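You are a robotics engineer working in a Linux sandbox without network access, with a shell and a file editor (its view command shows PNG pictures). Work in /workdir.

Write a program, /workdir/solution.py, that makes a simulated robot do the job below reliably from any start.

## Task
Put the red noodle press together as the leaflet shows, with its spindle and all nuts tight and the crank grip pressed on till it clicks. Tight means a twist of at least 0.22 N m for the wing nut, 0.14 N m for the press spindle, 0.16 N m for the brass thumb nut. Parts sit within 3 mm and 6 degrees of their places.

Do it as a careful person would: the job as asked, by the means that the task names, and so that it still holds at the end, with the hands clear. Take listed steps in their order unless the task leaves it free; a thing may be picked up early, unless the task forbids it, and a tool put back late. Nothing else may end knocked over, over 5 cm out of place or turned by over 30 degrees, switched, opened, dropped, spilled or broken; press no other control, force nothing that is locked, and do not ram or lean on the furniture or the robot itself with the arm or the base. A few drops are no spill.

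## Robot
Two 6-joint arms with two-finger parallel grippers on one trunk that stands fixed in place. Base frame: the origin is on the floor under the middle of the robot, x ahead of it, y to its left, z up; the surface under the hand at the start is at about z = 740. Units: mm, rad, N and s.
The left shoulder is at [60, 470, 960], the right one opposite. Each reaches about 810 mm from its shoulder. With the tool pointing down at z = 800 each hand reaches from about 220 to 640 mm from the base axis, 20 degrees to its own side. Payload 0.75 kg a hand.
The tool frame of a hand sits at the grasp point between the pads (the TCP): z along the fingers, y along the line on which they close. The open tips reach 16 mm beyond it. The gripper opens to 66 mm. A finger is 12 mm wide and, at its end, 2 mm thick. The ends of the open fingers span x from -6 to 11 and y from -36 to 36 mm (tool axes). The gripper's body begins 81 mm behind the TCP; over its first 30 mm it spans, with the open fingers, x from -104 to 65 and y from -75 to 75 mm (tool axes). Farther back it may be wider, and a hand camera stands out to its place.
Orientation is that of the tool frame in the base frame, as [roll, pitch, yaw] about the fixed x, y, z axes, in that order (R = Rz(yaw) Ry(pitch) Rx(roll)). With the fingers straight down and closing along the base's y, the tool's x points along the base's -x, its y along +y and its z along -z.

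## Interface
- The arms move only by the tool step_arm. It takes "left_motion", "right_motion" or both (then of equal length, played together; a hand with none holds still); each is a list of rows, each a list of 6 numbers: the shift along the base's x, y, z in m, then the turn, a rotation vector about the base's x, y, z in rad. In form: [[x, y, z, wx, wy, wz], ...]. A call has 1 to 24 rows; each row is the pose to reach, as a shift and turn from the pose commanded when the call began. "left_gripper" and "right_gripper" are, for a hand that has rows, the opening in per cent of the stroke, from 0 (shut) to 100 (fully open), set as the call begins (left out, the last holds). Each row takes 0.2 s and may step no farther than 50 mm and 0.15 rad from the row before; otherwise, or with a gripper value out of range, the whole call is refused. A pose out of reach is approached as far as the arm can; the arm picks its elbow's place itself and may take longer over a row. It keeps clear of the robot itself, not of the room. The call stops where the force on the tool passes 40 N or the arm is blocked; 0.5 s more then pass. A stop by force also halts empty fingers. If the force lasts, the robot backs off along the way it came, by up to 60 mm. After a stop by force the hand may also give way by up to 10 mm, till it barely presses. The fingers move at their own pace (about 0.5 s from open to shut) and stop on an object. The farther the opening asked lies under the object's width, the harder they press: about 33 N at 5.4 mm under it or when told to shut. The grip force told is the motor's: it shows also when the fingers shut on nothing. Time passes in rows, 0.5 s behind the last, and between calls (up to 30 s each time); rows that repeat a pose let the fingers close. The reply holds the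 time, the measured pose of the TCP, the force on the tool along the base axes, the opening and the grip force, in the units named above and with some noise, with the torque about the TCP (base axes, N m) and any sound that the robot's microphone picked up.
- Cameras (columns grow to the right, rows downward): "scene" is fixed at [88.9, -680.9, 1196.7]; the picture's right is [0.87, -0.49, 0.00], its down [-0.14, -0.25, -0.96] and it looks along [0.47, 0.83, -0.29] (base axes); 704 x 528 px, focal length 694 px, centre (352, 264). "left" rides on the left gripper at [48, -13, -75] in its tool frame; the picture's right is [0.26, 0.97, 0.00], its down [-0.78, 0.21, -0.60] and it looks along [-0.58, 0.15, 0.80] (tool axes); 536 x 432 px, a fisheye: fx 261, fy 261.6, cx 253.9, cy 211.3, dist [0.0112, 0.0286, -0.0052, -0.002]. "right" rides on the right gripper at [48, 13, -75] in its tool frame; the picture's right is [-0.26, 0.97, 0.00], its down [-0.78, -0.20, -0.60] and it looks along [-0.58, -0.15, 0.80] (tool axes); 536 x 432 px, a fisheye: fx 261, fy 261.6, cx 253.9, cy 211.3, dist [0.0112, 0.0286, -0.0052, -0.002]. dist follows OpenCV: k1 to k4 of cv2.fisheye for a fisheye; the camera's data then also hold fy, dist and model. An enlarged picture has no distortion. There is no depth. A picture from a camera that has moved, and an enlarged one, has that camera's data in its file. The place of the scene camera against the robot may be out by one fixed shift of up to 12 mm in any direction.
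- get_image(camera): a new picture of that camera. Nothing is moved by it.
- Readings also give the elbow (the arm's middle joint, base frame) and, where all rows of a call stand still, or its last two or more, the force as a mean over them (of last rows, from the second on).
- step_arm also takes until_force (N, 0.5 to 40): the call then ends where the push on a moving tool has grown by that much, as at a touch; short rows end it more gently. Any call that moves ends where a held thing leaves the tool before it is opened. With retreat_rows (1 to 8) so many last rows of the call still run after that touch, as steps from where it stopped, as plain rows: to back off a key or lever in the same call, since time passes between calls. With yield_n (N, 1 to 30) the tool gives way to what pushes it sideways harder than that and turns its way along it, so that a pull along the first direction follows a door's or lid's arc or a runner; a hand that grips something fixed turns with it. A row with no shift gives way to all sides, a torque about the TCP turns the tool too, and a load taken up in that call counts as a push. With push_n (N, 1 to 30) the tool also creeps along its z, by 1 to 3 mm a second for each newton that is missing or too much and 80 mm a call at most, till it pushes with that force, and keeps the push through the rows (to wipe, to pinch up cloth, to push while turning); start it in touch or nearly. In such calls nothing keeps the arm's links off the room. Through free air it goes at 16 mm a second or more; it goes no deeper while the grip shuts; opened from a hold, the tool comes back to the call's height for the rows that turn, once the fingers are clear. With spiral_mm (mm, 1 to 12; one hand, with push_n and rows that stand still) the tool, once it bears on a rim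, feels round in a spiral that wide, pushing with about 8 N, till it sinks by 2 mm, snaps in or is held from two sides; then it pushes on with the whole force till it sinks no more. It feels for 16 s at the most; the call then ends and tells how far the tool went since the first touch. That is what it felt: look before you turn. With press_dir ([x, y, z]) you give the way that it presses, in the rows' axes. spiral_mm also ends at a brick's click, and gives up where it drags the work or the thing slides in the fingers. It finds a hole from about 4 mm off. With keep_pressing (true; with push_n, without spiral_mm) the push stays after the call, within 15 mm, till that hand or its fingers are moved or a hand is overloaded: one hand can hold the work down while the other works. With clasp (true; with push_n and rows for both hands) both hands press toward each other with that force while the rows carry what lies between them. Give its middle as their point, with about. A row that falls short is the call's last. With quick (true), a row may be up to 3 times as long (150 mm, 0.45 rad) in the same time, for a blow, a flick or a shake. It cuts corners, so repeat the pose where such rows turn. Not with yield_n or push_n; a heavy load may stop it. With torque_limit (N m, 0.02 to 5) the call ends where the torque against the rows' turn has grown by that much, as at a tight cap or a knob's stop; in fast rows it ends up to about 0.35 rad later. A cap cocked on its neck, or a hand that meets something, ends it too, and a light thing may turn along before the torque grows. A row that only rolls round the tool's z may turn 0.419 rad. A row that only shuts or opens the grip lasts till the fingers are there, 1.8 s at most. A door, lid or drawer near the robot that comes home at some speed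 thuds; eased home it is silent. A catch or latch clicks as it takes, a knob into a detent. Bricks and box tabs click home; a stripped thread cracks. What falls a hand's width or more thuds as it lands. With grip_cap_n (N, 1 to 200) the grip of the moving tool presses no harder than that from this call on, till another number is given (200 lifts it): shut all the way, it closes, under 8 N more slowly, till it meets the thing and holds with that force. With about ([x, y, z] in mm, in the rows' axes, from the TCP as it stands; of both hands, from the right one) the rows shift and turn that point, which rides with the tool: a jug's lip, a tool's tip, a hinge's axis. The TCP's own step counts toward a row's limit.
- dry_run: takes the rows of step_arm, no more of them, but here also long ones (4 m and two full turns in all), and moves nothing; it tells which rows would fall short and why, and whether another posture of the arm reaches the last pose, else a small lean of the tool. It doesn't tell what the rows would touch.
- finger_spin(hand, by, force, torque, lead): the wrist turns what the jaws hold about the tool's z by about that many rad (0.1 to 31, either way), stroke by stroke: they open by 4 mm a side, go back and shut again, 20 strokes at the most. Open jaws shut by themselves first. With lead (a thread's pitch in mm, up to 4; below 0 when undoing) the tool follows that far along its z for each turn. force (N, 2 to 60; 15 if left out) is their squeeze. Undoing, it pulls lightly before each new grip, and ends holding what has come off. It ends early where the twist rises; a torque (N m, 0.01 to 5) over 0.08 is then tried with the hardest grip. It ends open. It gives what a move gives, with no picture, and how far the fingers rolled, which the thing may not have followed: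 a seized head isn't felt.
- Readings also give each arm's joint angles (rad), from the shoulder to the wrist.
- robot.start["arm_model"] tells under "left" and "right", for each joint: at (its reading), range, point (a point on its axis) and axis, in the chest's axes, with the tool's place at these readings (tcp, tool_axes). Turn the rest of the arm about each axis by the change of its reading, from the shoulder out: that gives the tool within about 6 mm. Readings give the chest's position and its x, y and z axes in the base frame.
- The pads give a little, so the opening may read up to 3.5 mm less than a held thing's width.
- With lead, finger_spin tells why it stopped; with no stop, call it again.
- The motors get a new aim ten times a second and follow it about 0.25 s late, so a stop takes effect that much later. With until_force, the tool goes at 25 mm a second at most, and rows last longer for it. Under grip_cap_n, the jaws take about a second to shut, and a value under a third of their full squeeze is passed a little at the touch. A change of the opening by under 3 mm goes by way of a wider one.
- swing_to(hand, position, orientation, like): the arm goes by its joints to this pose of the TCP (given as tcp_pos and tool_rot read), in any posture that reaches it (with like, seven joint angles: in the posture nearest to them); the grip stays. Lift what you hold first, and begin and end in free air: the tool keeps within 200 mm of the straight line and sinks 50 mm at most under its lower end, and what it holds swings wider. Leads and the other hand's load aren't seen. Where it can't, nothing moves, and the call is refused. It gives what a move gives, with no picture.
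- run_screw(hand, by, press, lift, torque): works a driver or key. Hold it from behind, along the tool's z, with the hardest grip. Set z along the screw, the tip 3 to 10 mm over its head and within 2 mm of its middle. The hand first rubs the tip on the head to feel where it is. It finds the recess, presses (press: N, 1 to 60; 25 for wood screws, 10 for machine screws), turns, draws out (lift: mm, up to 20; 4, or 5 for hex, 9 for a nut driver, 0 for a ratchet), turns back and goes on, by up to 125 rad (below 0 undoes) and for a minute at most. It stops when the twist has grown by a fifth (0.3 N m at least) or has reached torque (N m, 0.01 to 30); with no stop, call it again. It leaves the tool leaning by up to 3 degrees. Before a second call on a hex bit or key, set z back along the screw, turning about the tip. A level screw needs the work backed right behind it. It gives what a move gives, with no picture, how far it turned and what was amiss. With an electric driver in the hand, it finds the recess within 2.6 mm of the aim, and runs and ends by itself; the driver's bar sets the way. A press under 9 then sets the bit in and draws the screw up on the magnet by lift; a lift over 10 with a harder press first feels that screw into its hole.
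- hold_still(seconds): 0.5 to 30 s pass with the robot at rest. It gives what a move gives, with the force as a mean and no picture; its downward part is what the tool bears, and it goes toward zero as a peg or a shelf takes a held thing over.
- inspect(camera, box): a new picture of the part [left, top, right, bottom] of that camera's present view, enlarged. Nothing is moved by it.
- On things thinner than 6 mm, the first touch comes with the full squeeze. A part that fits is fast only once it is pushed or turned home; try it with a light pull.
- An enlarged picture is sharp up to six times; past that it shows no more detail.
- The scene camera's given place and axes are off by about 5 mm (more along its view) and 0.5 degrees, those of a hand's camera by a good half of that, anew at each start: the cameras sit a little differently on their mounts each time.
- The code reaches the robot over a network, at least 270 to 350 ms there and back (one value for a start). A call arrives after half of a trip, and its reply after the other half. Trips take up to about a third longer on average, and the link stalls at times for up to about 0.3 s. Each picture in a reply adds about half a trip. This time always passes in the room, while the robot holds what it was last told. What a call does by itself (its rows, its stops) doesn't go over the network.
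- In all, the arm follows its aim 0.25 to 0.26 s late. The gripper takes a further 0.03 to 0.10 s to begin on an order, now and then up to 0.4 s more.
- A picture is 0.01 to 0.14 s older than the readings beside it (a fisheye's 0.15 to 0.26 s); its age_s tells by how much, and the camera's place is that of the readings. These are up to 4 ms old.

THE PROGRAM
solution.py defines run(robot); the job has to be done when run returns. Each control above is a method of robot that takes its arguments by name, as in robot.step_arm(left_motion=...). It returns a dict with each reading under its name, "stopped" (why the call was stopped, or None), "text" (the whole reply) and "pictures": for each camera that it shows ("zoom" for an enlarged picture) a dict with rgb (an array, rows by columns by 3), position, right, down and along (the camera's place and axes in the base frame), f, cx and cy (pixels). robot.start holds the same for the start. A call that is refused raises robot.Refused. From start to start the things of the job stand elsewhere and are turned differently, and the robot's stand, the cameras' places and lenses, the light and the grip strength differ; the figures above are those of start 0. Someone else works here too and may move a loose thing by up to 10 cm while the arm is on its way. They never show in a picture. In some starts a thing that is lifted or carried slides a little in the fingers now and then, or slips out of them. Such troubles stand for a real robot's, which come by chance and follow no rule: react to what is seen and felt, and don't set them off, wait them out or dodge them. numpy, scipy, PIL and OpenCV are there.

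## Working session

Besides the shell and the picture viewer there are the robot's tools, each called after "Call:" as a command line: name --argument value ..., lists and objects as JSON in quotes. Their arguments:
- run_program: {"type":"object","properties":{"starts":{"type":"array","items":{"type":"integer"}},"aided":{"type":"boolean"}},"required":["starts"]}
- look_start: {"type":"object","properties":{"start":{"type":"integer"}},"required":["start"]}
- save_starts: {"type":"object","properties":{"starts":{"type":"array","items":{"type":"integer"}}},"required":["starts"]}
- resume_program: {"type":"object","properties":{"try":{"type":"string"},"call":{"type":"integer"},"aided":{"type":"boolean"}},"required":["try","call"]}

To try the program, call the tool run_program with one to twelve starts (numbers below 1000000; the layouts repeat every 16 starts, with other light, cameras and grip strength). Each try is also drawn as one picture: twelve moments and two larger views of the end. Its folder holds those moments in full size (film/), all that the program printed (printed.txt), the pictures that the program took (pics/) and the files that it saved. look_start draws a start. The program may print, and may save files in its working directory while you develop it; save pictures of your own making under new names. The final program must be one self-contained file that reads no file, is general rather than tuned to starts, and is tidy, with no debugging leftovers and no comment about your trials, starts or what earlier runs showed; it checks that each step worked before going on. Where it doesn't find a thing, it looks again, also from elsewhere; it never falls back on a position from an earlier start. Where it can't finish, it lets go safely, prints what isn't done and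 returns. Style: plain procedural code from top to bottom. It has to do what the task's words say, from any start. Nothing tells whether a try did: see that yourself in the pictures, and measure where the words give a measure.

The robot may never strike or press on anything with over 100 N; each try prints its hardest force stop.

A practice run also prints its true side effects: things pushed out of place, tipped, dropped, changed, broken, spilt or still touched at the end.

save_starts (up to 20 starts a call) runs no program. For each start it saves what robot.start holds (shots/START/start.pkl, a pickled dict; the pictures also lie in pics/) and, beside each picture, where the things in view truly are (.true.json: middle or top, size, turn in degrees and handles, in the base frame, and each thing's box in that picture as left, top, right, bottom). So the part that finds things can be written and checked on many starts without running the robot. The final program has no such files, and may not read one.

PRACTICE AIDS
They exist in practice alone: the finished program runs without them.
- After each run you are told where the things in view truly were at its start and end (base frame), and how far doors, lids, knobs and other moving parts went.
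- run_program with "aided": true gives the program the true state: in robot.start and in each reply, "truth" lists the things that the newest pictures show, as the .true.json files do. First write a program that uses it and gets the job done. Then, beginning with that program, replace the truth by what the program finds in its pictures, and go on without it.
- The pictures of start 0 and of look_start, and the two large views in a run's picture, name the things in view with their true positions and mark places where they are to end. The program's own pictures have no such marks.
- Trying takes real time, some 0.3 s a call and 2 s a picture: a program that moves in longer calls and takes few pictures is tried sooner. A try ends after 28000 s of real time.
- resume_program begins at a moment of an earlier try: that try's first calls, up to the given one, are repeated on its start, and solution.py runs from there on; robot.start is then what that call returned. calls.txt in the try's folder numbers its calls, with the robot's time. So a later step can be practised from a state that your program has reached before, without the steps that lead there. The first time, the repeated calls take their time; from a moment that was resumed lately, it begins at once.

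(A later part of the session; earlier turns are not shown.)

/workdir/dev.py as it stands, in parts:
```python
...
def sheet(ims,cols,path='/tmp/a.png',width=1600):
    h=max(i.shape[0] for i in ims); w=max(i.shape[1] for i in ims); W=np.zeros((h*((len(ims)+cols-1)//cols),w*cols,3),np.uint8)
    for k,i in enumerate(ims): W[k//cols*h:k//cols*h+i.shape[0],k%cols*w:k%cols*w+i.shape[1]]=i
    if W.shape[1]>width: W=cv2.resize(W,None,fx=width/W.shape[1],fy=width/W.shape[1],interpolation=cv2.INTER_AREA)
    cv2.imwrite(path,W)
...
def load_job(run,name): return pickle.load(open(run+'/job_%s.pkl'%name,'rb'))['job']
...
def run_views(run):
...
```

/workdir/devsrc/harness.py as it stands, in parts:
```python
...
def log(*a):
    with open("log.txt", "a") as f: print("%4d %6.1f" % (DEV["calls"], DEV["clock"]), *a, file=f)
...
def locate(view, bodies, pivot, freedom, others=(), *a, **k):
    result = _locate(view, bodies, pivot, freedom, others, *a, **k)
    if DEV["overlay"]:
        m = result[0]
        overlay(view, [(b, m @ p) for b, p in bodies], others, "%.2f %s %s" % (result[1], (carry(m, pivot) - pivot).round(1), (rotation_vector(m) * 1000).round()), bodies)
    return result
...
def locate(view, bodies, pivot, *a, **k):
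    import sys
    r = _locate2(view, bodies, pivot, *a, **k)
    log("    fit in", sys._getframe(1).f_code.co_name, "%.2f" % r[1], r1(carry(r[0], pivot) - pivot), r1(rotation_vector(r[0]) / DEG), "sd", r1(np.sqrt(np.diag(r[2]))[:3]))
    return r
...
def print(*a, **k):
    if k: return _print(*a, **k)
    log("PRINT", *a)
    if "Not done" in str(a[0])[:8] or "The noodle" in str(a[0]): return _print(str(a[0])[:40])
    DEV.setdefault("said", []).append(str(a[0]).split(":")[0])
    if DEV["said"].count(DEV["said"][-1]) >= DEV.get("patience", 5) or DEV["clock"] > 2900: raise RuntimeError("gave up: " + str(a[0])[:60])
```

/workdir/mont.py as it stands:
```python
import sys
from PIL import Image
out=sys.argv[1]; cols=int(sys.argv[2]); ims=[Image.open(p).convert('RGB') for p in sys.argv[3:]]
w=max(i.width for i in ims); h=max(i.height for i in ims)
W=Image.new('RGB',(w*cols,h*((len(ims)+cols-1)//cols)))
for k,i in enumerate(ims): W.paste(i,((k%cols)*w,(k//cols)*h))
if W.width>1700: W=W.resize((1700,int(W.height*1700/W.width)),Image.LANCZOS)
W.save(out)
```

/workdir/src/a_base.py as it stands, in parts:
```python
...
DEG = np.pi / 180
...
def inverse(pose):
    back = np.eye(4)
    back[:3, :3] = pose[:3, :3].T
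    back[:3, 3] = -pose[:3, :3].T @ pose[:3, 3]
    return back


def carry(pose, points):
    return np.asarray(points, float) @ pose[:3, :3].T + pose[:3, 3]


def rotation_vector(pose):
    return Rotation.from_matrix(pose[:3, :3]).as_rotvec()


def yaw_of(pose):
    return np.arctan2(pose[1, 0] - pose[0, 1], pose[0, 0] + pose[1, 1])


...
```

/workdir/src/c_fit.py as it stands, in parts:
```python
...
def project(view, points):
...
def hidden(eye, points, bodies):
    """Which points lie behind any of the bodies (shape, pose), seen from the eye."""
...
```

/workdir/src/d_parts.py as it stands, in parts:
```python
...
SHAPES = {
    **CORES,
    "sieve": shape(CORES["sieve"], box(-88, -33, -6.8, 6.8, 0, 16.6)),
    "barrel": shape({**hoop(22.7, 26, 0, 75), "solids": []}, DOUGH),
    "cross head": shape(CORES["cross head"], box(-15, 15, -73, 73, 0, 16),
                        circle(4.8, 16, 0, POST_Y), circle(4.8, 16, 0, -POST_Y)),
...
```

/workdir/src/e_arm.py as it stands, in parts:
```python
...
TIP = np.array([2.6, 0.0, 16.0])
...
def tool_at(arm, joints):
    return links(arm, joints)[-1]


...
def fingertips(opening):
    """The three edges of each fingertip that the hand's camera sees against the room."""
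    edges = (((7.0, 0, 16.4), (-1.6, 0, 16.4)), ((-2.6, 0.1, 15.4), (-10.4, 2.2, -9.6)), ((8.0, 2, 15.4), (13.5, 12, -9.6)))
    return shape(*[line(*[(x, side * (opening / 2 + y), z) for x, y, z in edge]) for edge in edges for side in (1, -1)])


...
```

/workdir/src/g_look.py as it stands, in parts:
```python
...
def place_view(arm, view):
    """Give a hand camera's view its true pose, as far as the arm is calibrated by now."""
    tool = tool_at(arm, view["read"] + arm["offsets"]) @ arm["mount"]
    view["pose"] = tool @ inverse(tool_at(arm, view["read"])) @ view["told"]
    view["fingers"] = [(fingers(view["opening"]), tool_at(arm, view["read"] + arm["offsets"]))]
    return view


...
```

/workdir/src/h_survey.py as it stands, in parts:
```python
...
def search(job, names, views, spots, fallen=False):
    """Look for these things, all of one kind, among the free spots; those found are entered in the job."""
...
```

View /tmp/a.png

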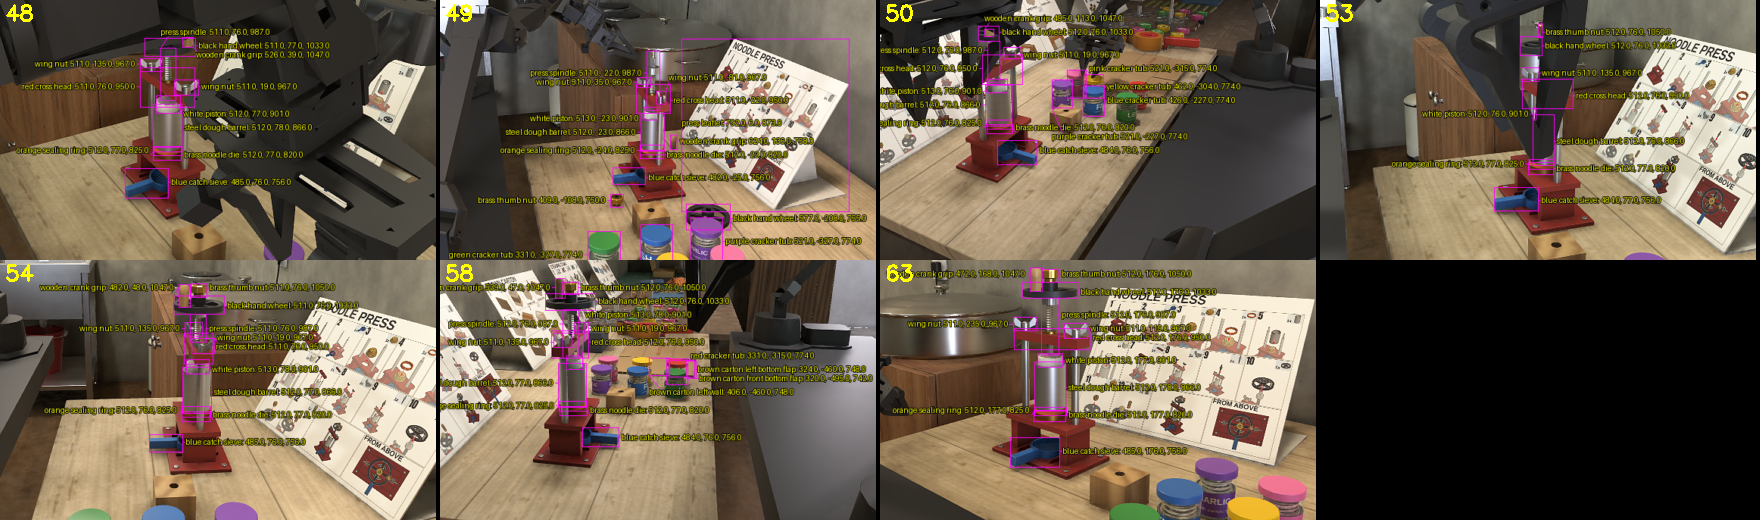

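```bash
cd /workdir && python3 mont.py /tmp/a.png 3 runs/025_start51/fits/0042_014.jpg runs/025_start51/fits/0055_016.jpg runs/025_start51/fits/0055_017.jpg runs/025_start51/fits/0005_006.jpg runs/025_start51/fits/0007_007.jpg runs/025_start63/fits/0007_007.jpg
```

```text
(no output)
```

View /tmp/a.png

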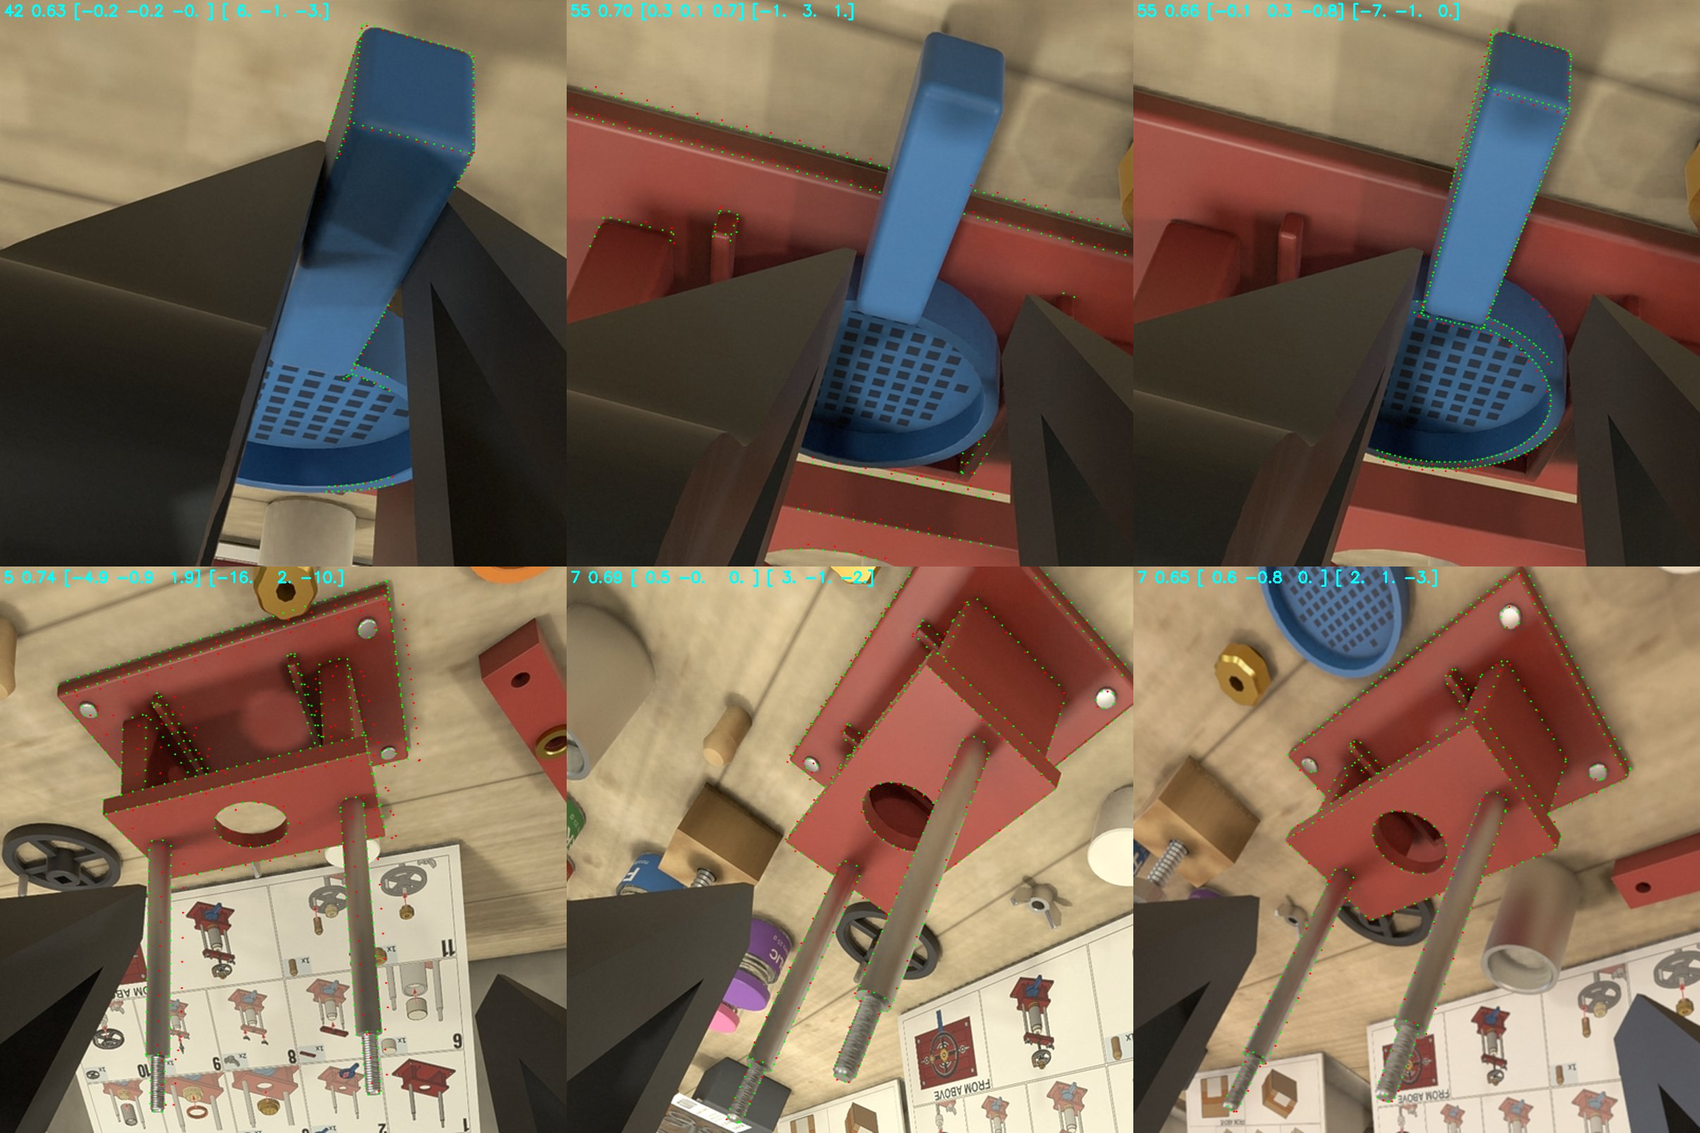

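```bash
cd /workdir && python3 - <<'E'
from dev import *
ims=[]
for s in (51,48,53,54):
    V=run_views('runs/025_start%d'%s)
    job=load_job('runs/025_start%d'%s,'survey')
    for c in sorted(V)[:0]: pass
    # the lowest calibration view
    best=None
    for c in sorted(V):
        if c>25: break
        v=place_view(job['arms'][V[c]['hand']],V[c])
        P=carry(job['things']['stand'],[(38,y,12) for y in (-30,-15,0,15,30)])
        vis=(~hidden(v['pose'][:3,3],P,[(SHAPES['stand'],job['things']['stand'])])).sum()
        px=project(v,P)
        if best is None or vis>best[0]: best=(vis,c,v,px)
    vis,c,v,px=best; print(s,vis,c)
    m=px.mean(0).astype(int)
    im=(255*(v['rgb'][:,:,::-1]/255.)**0.6).astype(np.uint8)
    im=im[max(m[1]-70,0):m[1]+70,max(m[0]-100,0):m[0]+100]
    ims.append(cv2.resize(im,None,fx=4,fy=4,interpolation=cv2.INTER_CUBIC))
sheet(ims,2)
E
```

```text
51 0 3
48 0 3
53 0 3
54 0 3
```

View /tmp/a.png

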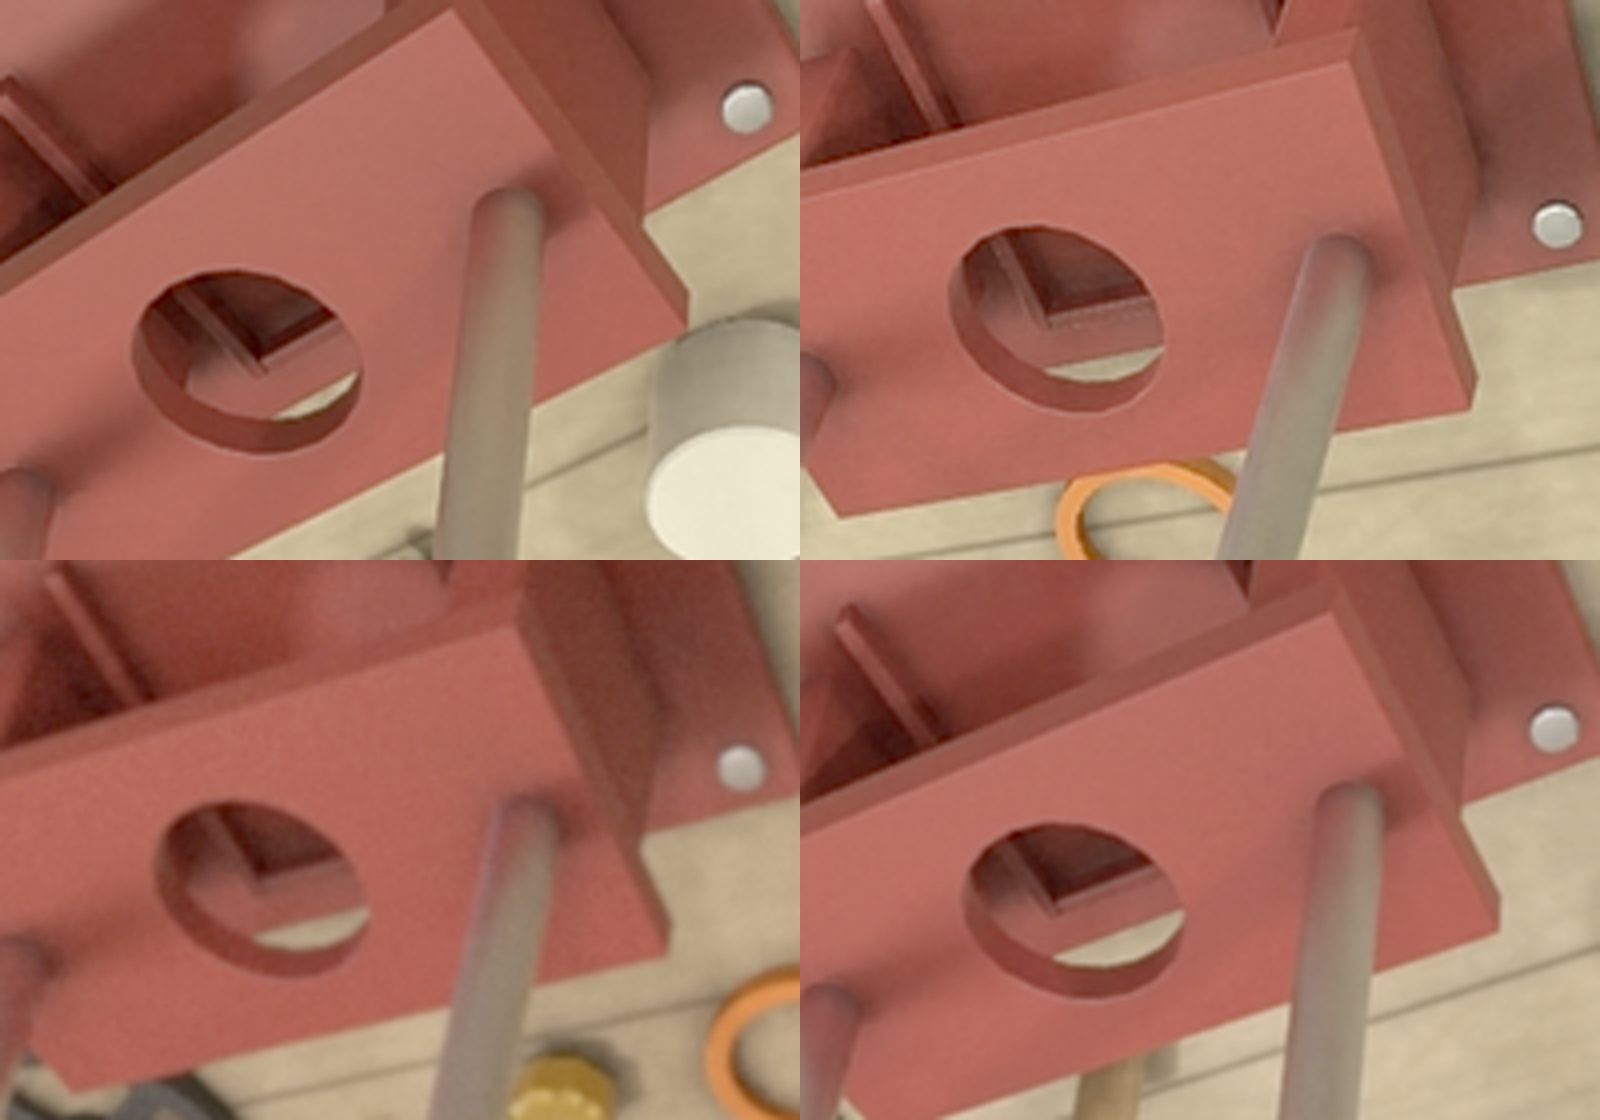

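```bash
cd /workdir && sed -n '/TAKE sieve/,/saved die/p' runs/025_start49/log.txt | grep -v "settle miss" | cut -c1-165 | head -80
```

```text
  28   55.4 TAKE sieve cost 1.3 right z[0.0, 0.2, -1.0] at [335.1, -37.2, 740.0] [0.0, 0.0, 84.6] to [509.7, -35.6, 748.0] [0.0, 0.0, -1.1] True
  30   89.3     fit in sight_part 0.65 [3.6, -0.8, 1.6] [0.1, -0.0, 1.5] sd [0.1, 0.2, 0.3]
  34   96.0   set_grip 0 -> 12.9
  37  103.3     fit in sight_load 0.62 [0.3, 0.0, 0.7] [-0.0, -0.1, -0.5] sd [0.2, 0.1, 0.3]
  37  103.3     fit in sight_press 0.00 [0.0, 0.0, 0.0] [0.0, 0.0, 0.0] sd [2.0, 2.0, 2.0]
  45  115.2   lower 2.0>-1.0 behind 3.9 side [0.5, 2.7] F[-0.6, 0.2, 2.1]
  46  116.9   set_grip 22.6 -> 22.6
  48  119.5     fit in sight_press 0.66 [-0.7, 3.9, 3.5] [-0.1, 0.1, 0.0] sd [0.2, 0.1, 0.3]
  48  119.5     fit in sight_seated 0.67 [-0.3, -0.3, -0.2] [-0.5, 0.2, 5.2] sd [0.3, 0.2, 0.4]
  49  119.5   sight_seated sieve True [0.9, -1.5, -0.8] lean 0.4 yaw 5.4 []
  49  119.5 PRINT sieve: the sieve isn't home
  51  124.4     fit in sight_press 0.55 [-0.9, 0.7, 1.2] [-0.1, -0.0, 0.0] sd [0.1, 0.2, 0.3]
  51  124.4     fit in sight_seated 0.53 [-1.2, 1.4, 1.3] [0.2, 0.4, 0.8] sd [0.3, 0.3, 0.3]
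  52  124.4   sight_seated sieve True [0.5, -0.9, -0.6] lean 0.2 yaw 6.2 []
  52  124.4 TAKE sieve cost 1.3 right z[0.5, 0.0, -0.9] at [510.2, -36.5, 747.4] [0.2, 0.0, 5.1] to [509.7, -35.6, 748.0] [0.0, 0.0, -1.1] True
  54  128.8     fit in sight_part 0.65 [-0.1, 3.4, 1.9] [0.1, -0.1, -0.7] sd [0.3, 0.1, 0.3]
  59  137.1   set_grip 0 -> 12.9
  62  141.0     fit in sight_load 0.55 [0.2, 0.5, -1.0] [-0.3, -0.1, 0.3] sd [0.3, 0.1, 0.2]
  62  141.0     fit in sight_load 0.55 [0.5, 0.4, -1.3] [0.0, -0.3, 0.4] sd [0.3, 0.1, 0.2]
  62  141.0     fit in sight_press 0.00 [0.0, 0.0, 0.0] [0.0, 0.0, 0.0] sd [2.0, 2.0, 2.0]
  70  153.1   lower 2.0>-1.0 behind 2.0 side [-1.6, 3.0] F[-5.8, -5.8, 5.1]
  71  154.9   set_grip 22.6 -> 23.0
  73  157.4     fit in sight_press 0.57 [1.7, 4.2, 1.1] [-0.0, 0.2, 0.1] sd [0.2, 0.1, 0.2]
  73  157.4     fit in sight_seated 0.69 [-0.8, -1.0, 0.4] [0.2, -0.0, 1.1] sd [0.3, 0.1, 0.2]
  74  157.4   sight_seated sieve True [-4.1, -2.3, 0.2] lean 0.6 yaw 1.7 []
  74  157.4 PRINT sieve: the sieve isn't home
  76  162.3     fit in sight_press 0.54 [0.7, 0.8, 0.3] [0.0, -0.4, 0.0] sd [0.1, 0.2, 0.3]
  76  162.3     fit in sight_seated 0.47 [0.0, 1.5, 0.5] [-0.1, 0.9, 1.3] sd [0.2, 0.4, 0.3]
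  77  162.3   sight_seated sieve True [-4.8, -1.6, 0.4] lean 0.6 yaw 2.9 []
  77  162.3 TAKE sieve cost 1.2 right z[0.3, 0.0, -0.9] at [504.9, -37.3, 748.4] [0.1, 0.6, 1.7] to [509.7, -35.6, 748.0] [0.0, 0.0, -1.1] True
  79  167.5     fit in sight_part 0.67 [0.8, 5.0, 2.2] [0.0, -0.1, -0.9] sd [0.3, 0.1, 0.4]
  88  180.1   set_grip 0 -> 12.9
  91  183.9     fit in sight_load 0.57 [0.6, 0.4, -1.1] [-0.4, -0.5, 0.5] sd [0.3, 0.1, 0.3]
  91  183.9     fit in sight_press 0.00 [0.0, 0.0, 0.0] [0.0, 0.0, 0.0] sd [2.0, 2.0, 2.0]
 100  197.4   lower 2.0>-1.0 behind 3.4 side [-1.5, 3.5] F[-5.3, -3.4, 4.0]
 101  199.1   set_grip 22.6 -> 22.6
 103  201.7     fit in sight_press 0.61 [-1.1, 3.8, 2.9] [-0.1, 0.0, 0.1] sd [0.2, 0.1, 0.2]
 103  201.7     fit in sight_seated 0.70 [0.2, -1.1, -0.1] [0.2, -0.0, 0.3] sd [0.3, 0.1, 0.3]
 104  201.7   sight_seated sieve True [-0.2, -1.4, -0.6] lean 0.6 yaw 0.6 []
 104  201.7 == saved sieve at call 104
 104  201.7 TAKE die cost 2.2 right z[0.6, 0.2, -0.7] at [426.3, 59.9, 740.0] [0.0, 0.0, -0.0] to [509.7, -35.6, 806.0] [0.0, 0.0, -21.1] True
 106  206.6     fit in sight_part 0.07 [2.2, 2.9, 0.8] [0.0, -0.0, 0.0] sd [0.5, 0.2, 0.4]
 106  206.6 PRINT die: the die was no longer where it had been
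 125  240.9   find_again die [384.8, -6.6, 740.0] [0.0, 0.0, -0.0]
 125  240.9 TAKE die cost 2.3 right z[-0.3, 0.6, -0.7] at [384.8, -6.6, 740.0] [0.0, 0.0, -0.0] to [509.7, -35.6, 806.0] [-0.0, -0.0, -121.1] True
 129  273.7     fit in sight_part 0.64 [3.8, -0.5, 0.9] [0.0, 0.0, 0.0] sd [0.1, 0.1, 0.1]
 134  282.1   set_grip 0 -> 0.0
 134  282.1 PRINT die: the fingers closed to 0 mm on the die
 155  321.4   find_again die [371.7, 19.2, 740.0] [0.0, 0.0, -0.0]
 155  321.4 TAKE die cost 2.3 right z[-0.3, 0.6, -0.7] at [371.7, 19.2, 740.0] [0.0, 0.0, -0.0] to [509.7, -35.6, 806.0] [-0.0, -0.0, -121.1] True
 159  353.4     fit in sight_part 0.65 [3.6, -0.5, 1.1] [0.1, -0.0, 0.0] sd [0.1, 0.1, 0.1]
 165  362.6   set_grip 0 -> 0.0
 165  362.6 PRINT die: the fingers closed to 0 mm on the die
 186  401.3   find_again die [353.2, 48.0, 740.0] [0.0, 0.0, -0.0]
 186  401.3 TAKE die cost 2.3 right z[-0.3, 0.6, -0.7] at [353.2, 48.0, 740.0] [0.0, 0.0, -0.0] to [509.7, -35.6, 806.0] [-0.0, -0.0, -121.1] True
 190  436.9     fit in sight_part 0.63 [3.1, -0.8, 1.0] [0.1, 0.0, 0.0] sd [0.1, 0.1, 0.1]
 199  449.5   set_grip 0 -> 0.0
 199  449.5 PRINT die: the fingers closed to 0 mm on the die
 220  488.2   find_again die [334.0, 90.0, 740.0] [0.0, 0.0, -0.0]
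 220  488.2 TAKE die cost 2.2 right z[-0.2, 0.6, -0.7] at [334.0, 90.0, 740.0] [0.0, 0.0, -0.0] to [509.7, -35.6, 806.0] [-0.0, -0.0, -111.1] True
 224  522.3     fit in sight_part 0.64 [2.9, -1.3, 0.9] [0.0, 0.0, 0.0] sd [0.0, 0.1, 0.1]
 231  533.1   set_grip 0 -> 40.6
 235  545.1     fit in sight_load 0.65 [0.3, -0.1, -0.3] [-0.6, -0.1, 0.0] sd [0.1, 0.1, 0.1]
 235  545.1     fit in sight_press 0.56 [-0.3, 2.9, 0.5] [0.0, -0.3, 0.0] sd [0.2, 0.2, 0.3]
 238  550.6   lower 9.0>-4.0 behind 4.3 side [0.7, 1.5] F[-0.6, -0.1, 4.0]
 239  552.7   set_grip 50.6 -> 50.7
 241  555.3     fit in sight_press 0.57 [-0.3, 3.7, 0.7] [-0.1, -0.2, -0.1] sd [0.2, 0.1, 0.2]
 241  555.3     fit in sight_seated 0.68 [-0.1, -0.4, 0.1] [-0.1, 0.3, -0.0] sd [0.2, 0.1, 0.1]
 242  555.3   sight_seated die True [0.7, 0.3, 0.2] lean 0.1 yaw -109.8 []
 242  555.3 == saved die at call 242
```

```bash
cd /workdir && for s in 48 49 50 51 53 54 58 63; do echo "## $s"; sed -n '1,/saved survey/p' runs/025_start$s/log.txt | grep -E "sight_stand|sight_fingers" | awk '{printf "%s:%s ", substr($5,7,1),$6} END{print ""}'; python3 - <<E
from dev import *
job=load_job('runs/025_start$s','survey')
print(job['things']['stand'][:2,3], round(yaw_of(job['things']['stand'])/DEG,1))
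for h,a in job['arms'].items(): print(h,len(a['finger sightings']),(a['offsets']*1000).round(),'mount',(carry(a['mount'],a['lens'][:3,3])-a['lens'][:3,3]).round(1),(rotation_vector(a['mount'])*1000).round())
E
done; for s in 48 49 50 51 53 54 58 63; do echo -n "$s: "; grep -E "fit in sight_press" runs/025_start$s/log.txt | python3 -c "
import sys,re,numpy as np
v=[eval(re.search(r'\[.*?\]',l).group()) for l in sys.stdin if float(l.split()[5])>0.4]
v=np.array(v); print(len(v),'mean',v.mean(0).round(1),'max',abs(v).max(0).round(1))"; done
```

```text
## 48
s:0.71 s:0.68 s:0.65 f:0.87 s:0.64 s:0.61 s:0.62 f:0.89 
[508.46  74.92] -0.0
left 1 [ 35.  -5.   0. -92.  19. -36.] mount [-1.8  2.4 -0.2] [ 5.  1. -1.]
right 1 [-23.  -9.   7.  48.  25.  -8.] mount [ 0.9 -2.3  0.8] [-4.  2.  0.]
## 49
s:0.67 s:0.67 s:0.63 f:0.86 s:0.70 s:0.71 s:0.67 f:0.46 
[509.68 -35.65] -1.1
left 1 [ -4.  -4.  -1. -54. -36.   5.] mount [0.4 1.1 1.6] [-0. -8. -1.]
right 0 [-16. -10.  11.  -1.  20.  -5.] mount [-1.3  1.7  7.4] [ 1. -4. -0.]
## 50
s:0.70 s:0.72 s:0.67 f:0.86 s:0.71 s:0.67 s:0.69 f:0.88 
[513.47  71.74] -0.9
left 1 [-28.  -3.   6.  42. -47.  -2.] mount [-3.5  2.6  3.1] [-4. -1.  0.]
right 1 [-13.   5.  -5.   0.  32.   3.] mount [-1.9 -2.3  4.4] [3. 1. 1.]
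## 51
s:0.72 s:0.74 s:0.69 f:0.87 s:0.73 s:0.71 s:0.69 f:0.88 
[510.21 -22.76] -0.1
left 1 [ 2. -4.  6. -1. -2. 63.] mount [ 0.3 -2.6  0.1] [ 1. -9.  0.]
right 1 [-14.   0.   1.  35.   7. -39.] mount [-0.6  1.2  0.3] [-2. -2.  0.]
## 53
s:0.64 s:0.65 s:0.63 f:0.86 s:0.68 s:0.64 s:0.67 f:0.84 
[511.96  80.06] 0.2
left 1 [ -2.   2.  -1.  23.   5. -45.] mount [ 0.9 -2.1 -3.3] [ 0. -6. -0.]
right 1 [ 11.   1.   3. -15. -30. -36.] mount [ 3.5 -1.1 -3.5] [1. 0. 1.]
## 54
s:0.69 s:0.71 s:0.67 f:0.86 s:0.73 s:0.68 s:0.71 f:0.91 
[505.67  78.52] 0.1
left 1 [ 6. -2.  5.  0. 29. 16.] mount [-4.2 -2.9  1.4] [-1. -5.  0.]
right 1 [ 3. -7. 11. -2.  4. 15.] mount [ 1.3 -1.  -1. ] [-1. -2.  1.]
## 58
s:0.71 s:0.72 s:0.68 f:0.86 s:0.72 s:0.69 s:0.72 f:0.88 
[514.73  84.27] 0.9
left 1 [ 17.  -0.   1.  -1.  13. -82.] mount [-4.  -0.2  4.4] [-1. -6. -0.]
right 1 [  4.   3.  -7.  22. -48.  26.] mount [-0.7  1.2 -1. ] [ 2.  4. -0.]
## 63
s:0.66 s:0.67 s:0.65 f:0.87 s:0.70 s:0.63 s:0.67 f:0.85 
[510.2  175.83] -0.2
left 1 [ 0. -2.  2. -3. -1. 49.] mount [ 0.7  0.9 -1.7] [ 5. -1. -1.]
right 1 [-23.  -5.   4.  53.  20. -41.] mount [-1.9 -1.4 -1.3] [-1. -4.  1.]
48: 27 mean [0.8 0.7 0.1] max [1.8 1.5 1.3]
49: 30 mean [0.1 1.7 0.3] max [1.7 4.2 3.5]
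50: 25 mean [0.  0.6 0.4] max [1.3 1.1 1.4]
51: 23 mean [ 0.  -0.6 -0. ] max [1.  1.6 1.3]
53: 24 mean [-0.   0.3  0.1] max [1.3 1.8 1.2]
54: 23 mean [ 0.6  0.3 -0.4] max [1.6 1.3 1.7]
58: 24 mean [ 0.3  0.6 -0.1] max [1.3 1.3 1.6]
63: 26 mean [ 0.5  0.7 -0.1] max [1.4 1.3 0.9]
```

```bash
cd /workdir && grep -n "sight_fingers" runs/025_start49/log.txt; python3 mont.py /tmp/a.png 2 runs/025_start49/fits/0014_*.jpg runs/025_start49/fits/0028_*.jpg
```

```text
8:  14   26.9     fit in sight_fingers 0.86 [0.3, -1.2, -1.2] [-0.1, 0.2, 0.2] sd [0.1, 0.1, 0.3]
12:  28   55.4     fit in sight_fingers 0.46 [2.5, 0.7, 1.0] [-0.0, 0.1, -0.0] sd [0.3, 0.2, 1.0]
```

View /tmp/a.png

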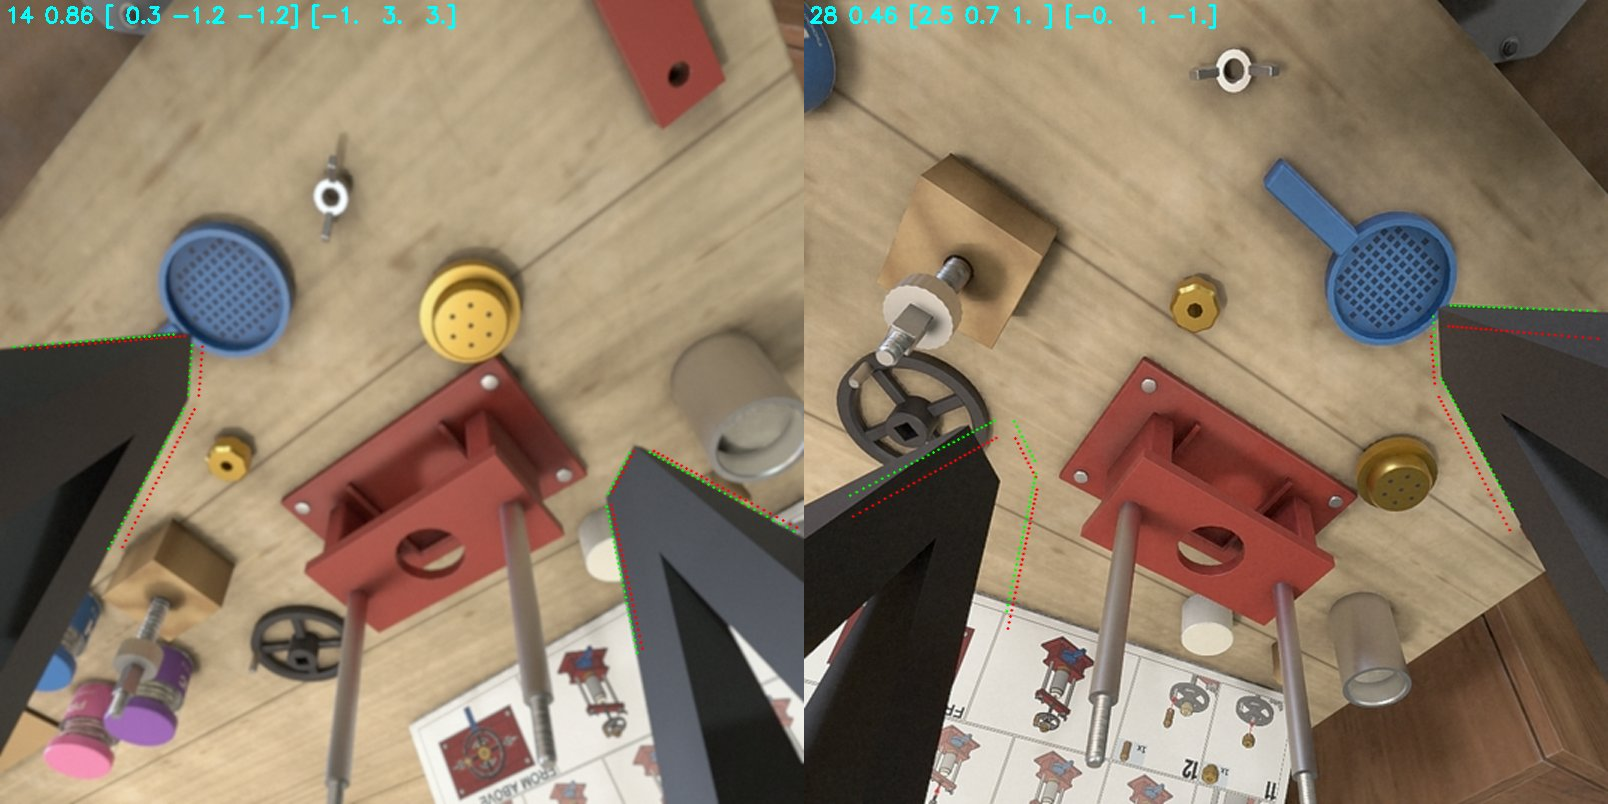

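```bash
cd /workdir && python3 - <<'E'
from dev import *
import re
for run in sorted(glob.glob('runs/025_*')+glob.glob('runs/022_*')):
    V=run_views(run); job=load_job(run,'survey')
    calls=[int(l.split()[0]) for l in open(run+'/log.txt') if 'sight_fingers' in l]
    for c in calls:
        v=V[c]; arm=job['arms'][v['hand']]
        v['pose']=inverse(tool_at(arm,v['read']))@v['told']
        out=[]
        for sd,tr in ((3,3),(4.5,6)):
            t=time.time()
            m,s,sp=locate(v,[(fingertips(v['opening']),np.eye(4))],TIP,np.diag([sd]*3+[0.005]*3),(),tr)
            out.append('%.2f %s %.1fs'%(s,(carry(m,TIP)-TIP).round(1),time.time()-t))
        print(run[5:],v['hand'],*out)
E
```

```text
022_start33 left 0.90 [-0.2  1.  -2.6] 0.1s 0.90 [-0.2  1.  -2.6] 0.1s
022_start33 right 0.82 [0.1 1.9 3.3] 0.1s 0.82 [0.1 1.9 3.3] 0.1s
022_start36 left 0.88 [-1.2 -2.5  3. ] 0.1s 0.88 [-1.2 -2.5  3.1] 0.1s
022_start36 right 0.86 [-3.   1.5  4.7] 0.1s 0.86 [-3.1  1.5  4.7] 0.1s
022_start38 left 0.89 [-0.7 -0.3  0.4] 0.1s 0.89 [-0.7 -0.3  0.4] 0.1s
022_start38 right 0.92 [-0.6  1.3  3.2] 0.1s 0.92 [-0.6  1.3  3.2] 0.1s
022_start43 left 0.84 [ 2.1 -0.9  4.3] 0.1s 0.84 [ 2.1 -0.9  4.3] 0.1s
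022_start43 right 0.86 [1.2 1.2 2.1] 0.1s 0.86 [1.2 1.2 2.1] 0.1s
022_start46 left 0.86 [1.7 1.  2.3] 0.1s 0.86 [1.7 1.  2.3] 0.1s
022_start46 right 0.86 [-0.7 -1.5 -1.3] 0.1s 0.85 [-0.7 -1.5 -1.3] 0.1s
022_start47 left 0.89 [-0.1  2.2  0.9] 0.1s 0.89 [-0.1  2.2  0.9] 0.1s
022_start47 right 0.83 [ 3.5 -0.6 -1.9] 0.1s 0.83 [ 3.5 -0.5 -1.9] 0.1s
025_start48 left 0.87 [ 1.8 -2.   0.1] 0.1s 0.87 [ 1.8 -2.   0.1] 0.1s
025_start48 right 0.89 [-1.   2.  -0.8] 0.1s 0.89 [-1.   2.  -0.8] 0.1s
025_start49 left 0.86 [ 0.3 -1.2 -1.2] 0.1s 0.86 [ 0.3 -1.2 -1.2] 0.1s
025_start49 right 0.46 [2.5 0.7 1. ] 0.1s 0.85 [ 6.4 -1.  -8.7] 0.1s
025_start50 left 0.86 [ 3.5 -3.2 -3. ] 0.1s 0.87 [ 3.5 -3.2 -3. ] 0.1s
025_start50 right 0.88 [ 1.7  2.8 -4.4] 0.1s 0.88 [ 1.7  2.8 -4.4] 0.1s
025_start51 left 0.87 [0.5 2.6 0.4] 0.1s 0.87 [0.5 2.7 0.4] 0.1s
025_start51 right 0.88 [ 0.8 -1.3 -0.4] 0.1s 0.88 [ 0.8 -1.3 -0.4] 0.1s
025_start53 left 0.86 [-0.4  2.   3.6] 0.1s 0.86 [-0.4  2.   3.6] 0.1s
025_start53 right 0.84 [-3.6  1.4  3.8] 0.1s 0.84 [-3.7  1.4  3.8] 0.1s
025_start54 left 0.86 [ 4.7  2.8 -1.2] 0.1s 0.86 [ 4.7  2.8 -1.2] 0.1s
025_start54 right 0.91 [-1.2  1.   1.2] 0.1s 0.91 [-1.2  1.   1.2] 0.1s
025_start58 left 0.86 [ 4.4 -0.  -4.2] 0.1s 0.86 [ 4.5 -0.  -4.2] 0.1s
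025_start58 right 0.88 [ 0.4 -0.9  1.2] 0.1s 0.88 [ 0.4 -0.9  1.2] 0.1s
025_start63 left 0.87 [-0.7 -0.4  1.5] 0.1s 0.87 [-0.7 -0.4  1.5] 0.1s
025_start63 right 0.85 [2.4 1.3 1.5] 0.1s 0.85 [2.4 1.3 1.5] 0.1s
```

```bash
cd /workdir && python3 - <<'E'
from dev import *
for run in sorted(glob.glob('runs/025_*')+glob.glob('runs/022_*')):
    job=load_job(run,'survey'); inv=inverse(job['things']['stand'])
    print(run[5:],sorted([tuple((inv@p)[:2,3].round().astype(int).tolist()) for k,p in job['things'].items() if 'tub' in k],key=lambda t:(-round(t[1]/40),t[0])))
E
grep -E "TAKE|find_again" runs/025_start51/log.txt | tail -5 | cut -c1-170;  grep -E "TAKE|find_again" runs/025_start50/log.txt | tail -7 | cut -c1-170; grep -E "TAKE|find_again" runs/025_start63/log.txt | tail -7 | cut -c1-170
```

```text
022_start33 [(-183, -302), (-86, -303), (9, -303), (-183, -389), (-87, -390), (8, -390)]
022_start36 [(-180, -303), (-85, -304), (10, -305), (-180, -392), (10, -392)]
022_start38 [(-178, -304), (-85, -304), (10, -304), (-179, -393), (12, -393)]
022_start43 [(-181, -304), (-85, -304), (9, -304), (-179, -393)]
022_start46 [(-178, -304), (-84, -304), (12, -304), (-179, -393), (-84, -393), (10, -392)]
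022_start47 [(-181, -303), (-85, -303), (9, -304)]
025_start48 [(-182, -303), (-86, -303), (8, -304), (-181, -392)]
025_start49 [(-179, -304), (-85, -303), (11, -304), (-179, -393), (-84, -392), (9, -387)]
025_start50 [(-178, -304), (-84, -304), (11, -304), (-178, -393)]
025_start51 [(-179, -303), (-84, -303), (11, -304), (-84, -391)]
025_start53 [(-179, -304), (-84, -304), (11, -304), (-178, -393)]
025_start54 [(-178, -304), (-84, -304), (11, -304), (-178, -393)]
025_start58 [(-178, -303), (-85, -304), (10, -304), (-179, -392)]
025_start63 [(-180, -304), (-85, -304), (10, -304), (-181, -391)]
1120 2552.0   find_again crank grip [322.8, -436.3, 748.0] [29.0, 108.3, 112.1]
1183 2801.2   find_again crank grip [487.6, -212.3, 740.0] [0.0, 0.0, 0.0]
1183 2801.2 TAKE crank grip cost 9.3 right z[-0.3, -0.0, -0.9] at [487.6, -212.3, 740.0] [0.0, 0.0, 0.0] to [270.1, -92.4, 740.0] [0.0, 0.0, 60.0] False
1264 3158.7   find_again crank grip [344.5, -399.9, 748.0] [87.9, -5.4, -5.6]
1264 3158.7 TAKE crank grip cost 1.4 right z[0.1, 0.7, -0.7] at [344.5, -399.9, 748.0] [87.9, -5.4, -5.6] to [479.0, -48.2, 1028.3] [0.0, 0.0, 138.8] True
 971 2200.7 TAKE crank grip cost 1.4 left z[0.5, -0.4, -0.7] at [494.6, 106.6, 1028.5] [-0.1, -0.3, -16.5] to [497.1, 108.0, 1028.2] [0.0, 0.0, -16.1] True
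1014 2302.0   find_again crank grip [583.0, 349.5, 748.0] [67.5, -68.3, -70.8]
1014 2302.0 TAKE crank grip cost 1.9 left z[0.7, -0.0, -0.7] at [583.0, 349.5, 748.0] [67.5, -68.3, -70.8] to [497.1, 108.0, 1028.2] [0.0, 0.0, 53.9] True
1088 2597.8   find_again crank grip [439.7, 60.0, 748.0] [87.9, -3.5, -3.6]
1088 2597.8 TAKE crank grip cost 3.8 right z[0.2, 0.4, -0.9] at [439.7, 60.0, 748.0] [87.9, -3.5, -3.6] to [497.1, 108.0, 1028.2] [0.0, 0.0, 113.9] True
1134 2764.3   find_again crank grip [474.6, -269.9, 748.0] [87.8, -6.8, -7.0]
1134 2764.3 TAKE crank grip cost 3.0 right z[0.1, 0.4, -0.9] at [474.6, -269.9, 748.0] [87.8, -6.8, -7.0] to [497.1, 108.0, 1028.2] [0.0, 0.0, 123.9] True
 785 2064.2 TAKE crank grip cost 1.5 left z[-0.6, -0.2, -0.7] at [284.8, 165.7, 740.0] [0.0, 0.0, 0.0] to [470.8, 168.5, 1028.7] [0.0, 0.0, 128.5] True
 832 2185.5   find_again crank grip [604.8, 212.7, 748.0] [88.0, -1.9, -2.0]
 875 2356.2   find_again crank grip [430.3, -243.5, 748.0] [10.5, 119.8, 124.1]
 875 2356.2 TAKE crank grip cost 7.8 right z[-0.1, -0.4, -0.9] at [430.3, -243.5, 748.0] [10.5, 119.8, 124.1] to [269.7, 46.8, 740.0] [-0.0, -0.0, -130.0] False
 898 2437.1   find_again crank grip [614.1, 217.2, 748.0] [43.8, 96.3, 99.7]
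 924 2522.6   find_again crank grip [446.7, 454.2, 748.0] [67.9, -67.6, -70.0]
 924 2522.6 TAKE crank grip cost 2.1 left z[0.7, 0.1, -0.7] at [446.7, 454.2, 748.0] [67.9, -67.6, -70.0] to [470.8, 168.5, 1028.7] [0.0, 0.0, 68.5] True
```

```bash
cd /workdir && python3 - <<'E'
import re,glob
for run in sorted(glob.glob('runs/025_*')):
    print('##',run[5:])
    cur=[];n=0
    for l in open(run+'/log.txt'):
        m=re.search(r'turn (\d+) F\S+ \S+ \S+ Mz(\S+) w(\S+)',l)
        if m: cur.append('%s/%s'%(m.group(2),m.group(1)))
        m=re.search(r'sight_on_thread \[(.*?)\] yaw (\S+)',l)
        if m and cur: cur[-1]+='@%s'%m.group(2)
        m=re.search(r'== saved (\w+)',l)
        if m:
            if cur: print('  ',m.group(1),len(cur),' '.join(cur[-7:]))
            cur=[]
E
```

```text
## 025_start48
   wingnut1 49 0.13/9 0.13/9 0.20/9 0.22/9 0.21/9 0.38/9 0.62/9@149
   wingnut2 70 0.08/9 0.07/9@27@-155 0.14/9 0.20/9 0.35/9 0.50/9 0.56/9@-22
   spindle 12 0.11/115@-111 0.07/115@-50 0.11/115@13 0.08/115@80 0.48/115@107 0.45/115@106 0.48/115@113
   thumbnut 23 0.05/105@3 0.09/105@22 0.08/105@60 0.10/105@48 0.57/105@63 0.74/105@65 0.75/105@68
## 025_start49
   wingnut1 70 0.12/9 0.12/9 0.09/9@-149@28 0.15/9 0.24/9 0.33/9 0.58/9@172
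   wingnut2 56 0.15/9 0.16/9 0.20/9@176 0.35/9 0.42/9 0.45/9 0.86/9@-86
## 025_start50
   wingnut1 40 0.06/10 0.08/10 0.07/10 0.13/10 0.08/10 0.14/10@-87 0.66/10@46
   wingnut2 69 0.10/9 0.09/9@118@115 0.08/9 0.17/9 0.25/9 0.37/9 0.55/9@-118
   spindle 14 0.10/115@17 0.12/115@86 0.30/115@111 0.14/115@111 0.27/115@112 0.34/115@112 0.35/115@115
   thumbnut 26 0.06/100@-70 0.12/100@-68 0.11/100@-29 0.17/100@-23 0.33/100@22 0.50/100@60 0.47/100@102
## 025_start51
   wingnut1 73 0.09/9 0.09/9@-71@105 0.11/9 0.18/9 0.26/9 0.35/9 0.60/9@-118
   wingnut2 82 0.16/9 0.13/9 0.11/9 0.10/9 0.19/9 0.34/9 0.55/9@-139
   spindle 13 0.11/100@-20 0.16/100@-28 0.11/100@48 0.14/100@38 0.33/100@40 0.39/100@45 0.38/100@40
   thumbnut 29 0.11/80@-64 0.17/80@-18 0.11/80@-16 0.09/80@-9 0.48/80@-10 0.61/80@-8 0.43/80@-9
## 025_start53
   wingnut1 64 0.13/9 0.10/9 0.19/9 0.19/9 0.24/9 0.48/9 0.69/9@145
   wingnut2 56 0.14/9 0.15/9 0.12/9 0.23/9 0.35/9 0.52/9 0.79/9@133
   spindle 12 0.08/115@-87 0.16/115@-19 0.07/115@50 0.10/115@107 0.49/115@132 0.48/115@132 0.47/115@131
   thumbnut 23 0.08/105@-54 0.07/105@-25 0.10/105@-35 0.12/105@-8 0.28/105@1 0.38/105@44 0.42/105@44
## 025_start54
   wingnut1 65 0.08/9 0.10/9 0.11/9 0.12/9 0.20/9 0.37/9 0.61/9@133
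   wingnut2 73 0.11/9 0.14/9 0.17/9 0.24/9 0.29/9 0.51/9 0.73/9@147
   spindle 12 0.09/120@-115 0.07/120@-61 0.10/120@1 0.22/120@65 0.44/120@134 0.44/120@135 0.46/120@133
   thumbnut 22 0.15/110@-27 0.05/110@-43 0.08/110@-27 0.10/110@-3 0.37/110@43 0.44/110@44 0.51/110@43
## 025_start58
   wingnut1 49 0.18/9 0.19/9 0.17/9 0.19/9 0.20/9 0.32/9 0.58/9@155
   wingnut2 67 0.07/9 0.13/9@-149@-150 0.20/9 0.21/9 0.32/9 0.46/9 0.62/9@-19
   spindle 11 0.08/120@166 0.07/120@-133 0.12/120@-80 0.05/120@-20 0.49/120@39 0.49/120@38 0.52/120@43
   thumbnut 22 0.06/110@-119 0.10/110@-98 0.12/110@-74 0.06/110@-50 0.35/110@-42 0.30/110@-42 0.47/110@1
## 025_start63
   wingnut1 64 0.10/9 0.11/9 0.12/9 0.13/9 0.31/9 0.44/9 0.63/9@-42
   wingnut2 61 0.05/9 0.10/9 0.06/9 0.13/9 0.21/9 0.34/9 0.60/9@-26
   spindle 10 0.05/140@120 0.11/140@165 0.10/140@-157 0.05/140@-114 0.30/140@-79 0.42/140@7 0.45/140@9
   thumbnut 19 0.09/135@-80 0.10/135@-77 0.08/135@-34 0.09/135@-28 0.73/135@-24 0.67/135@-29 0.67/135@13
```

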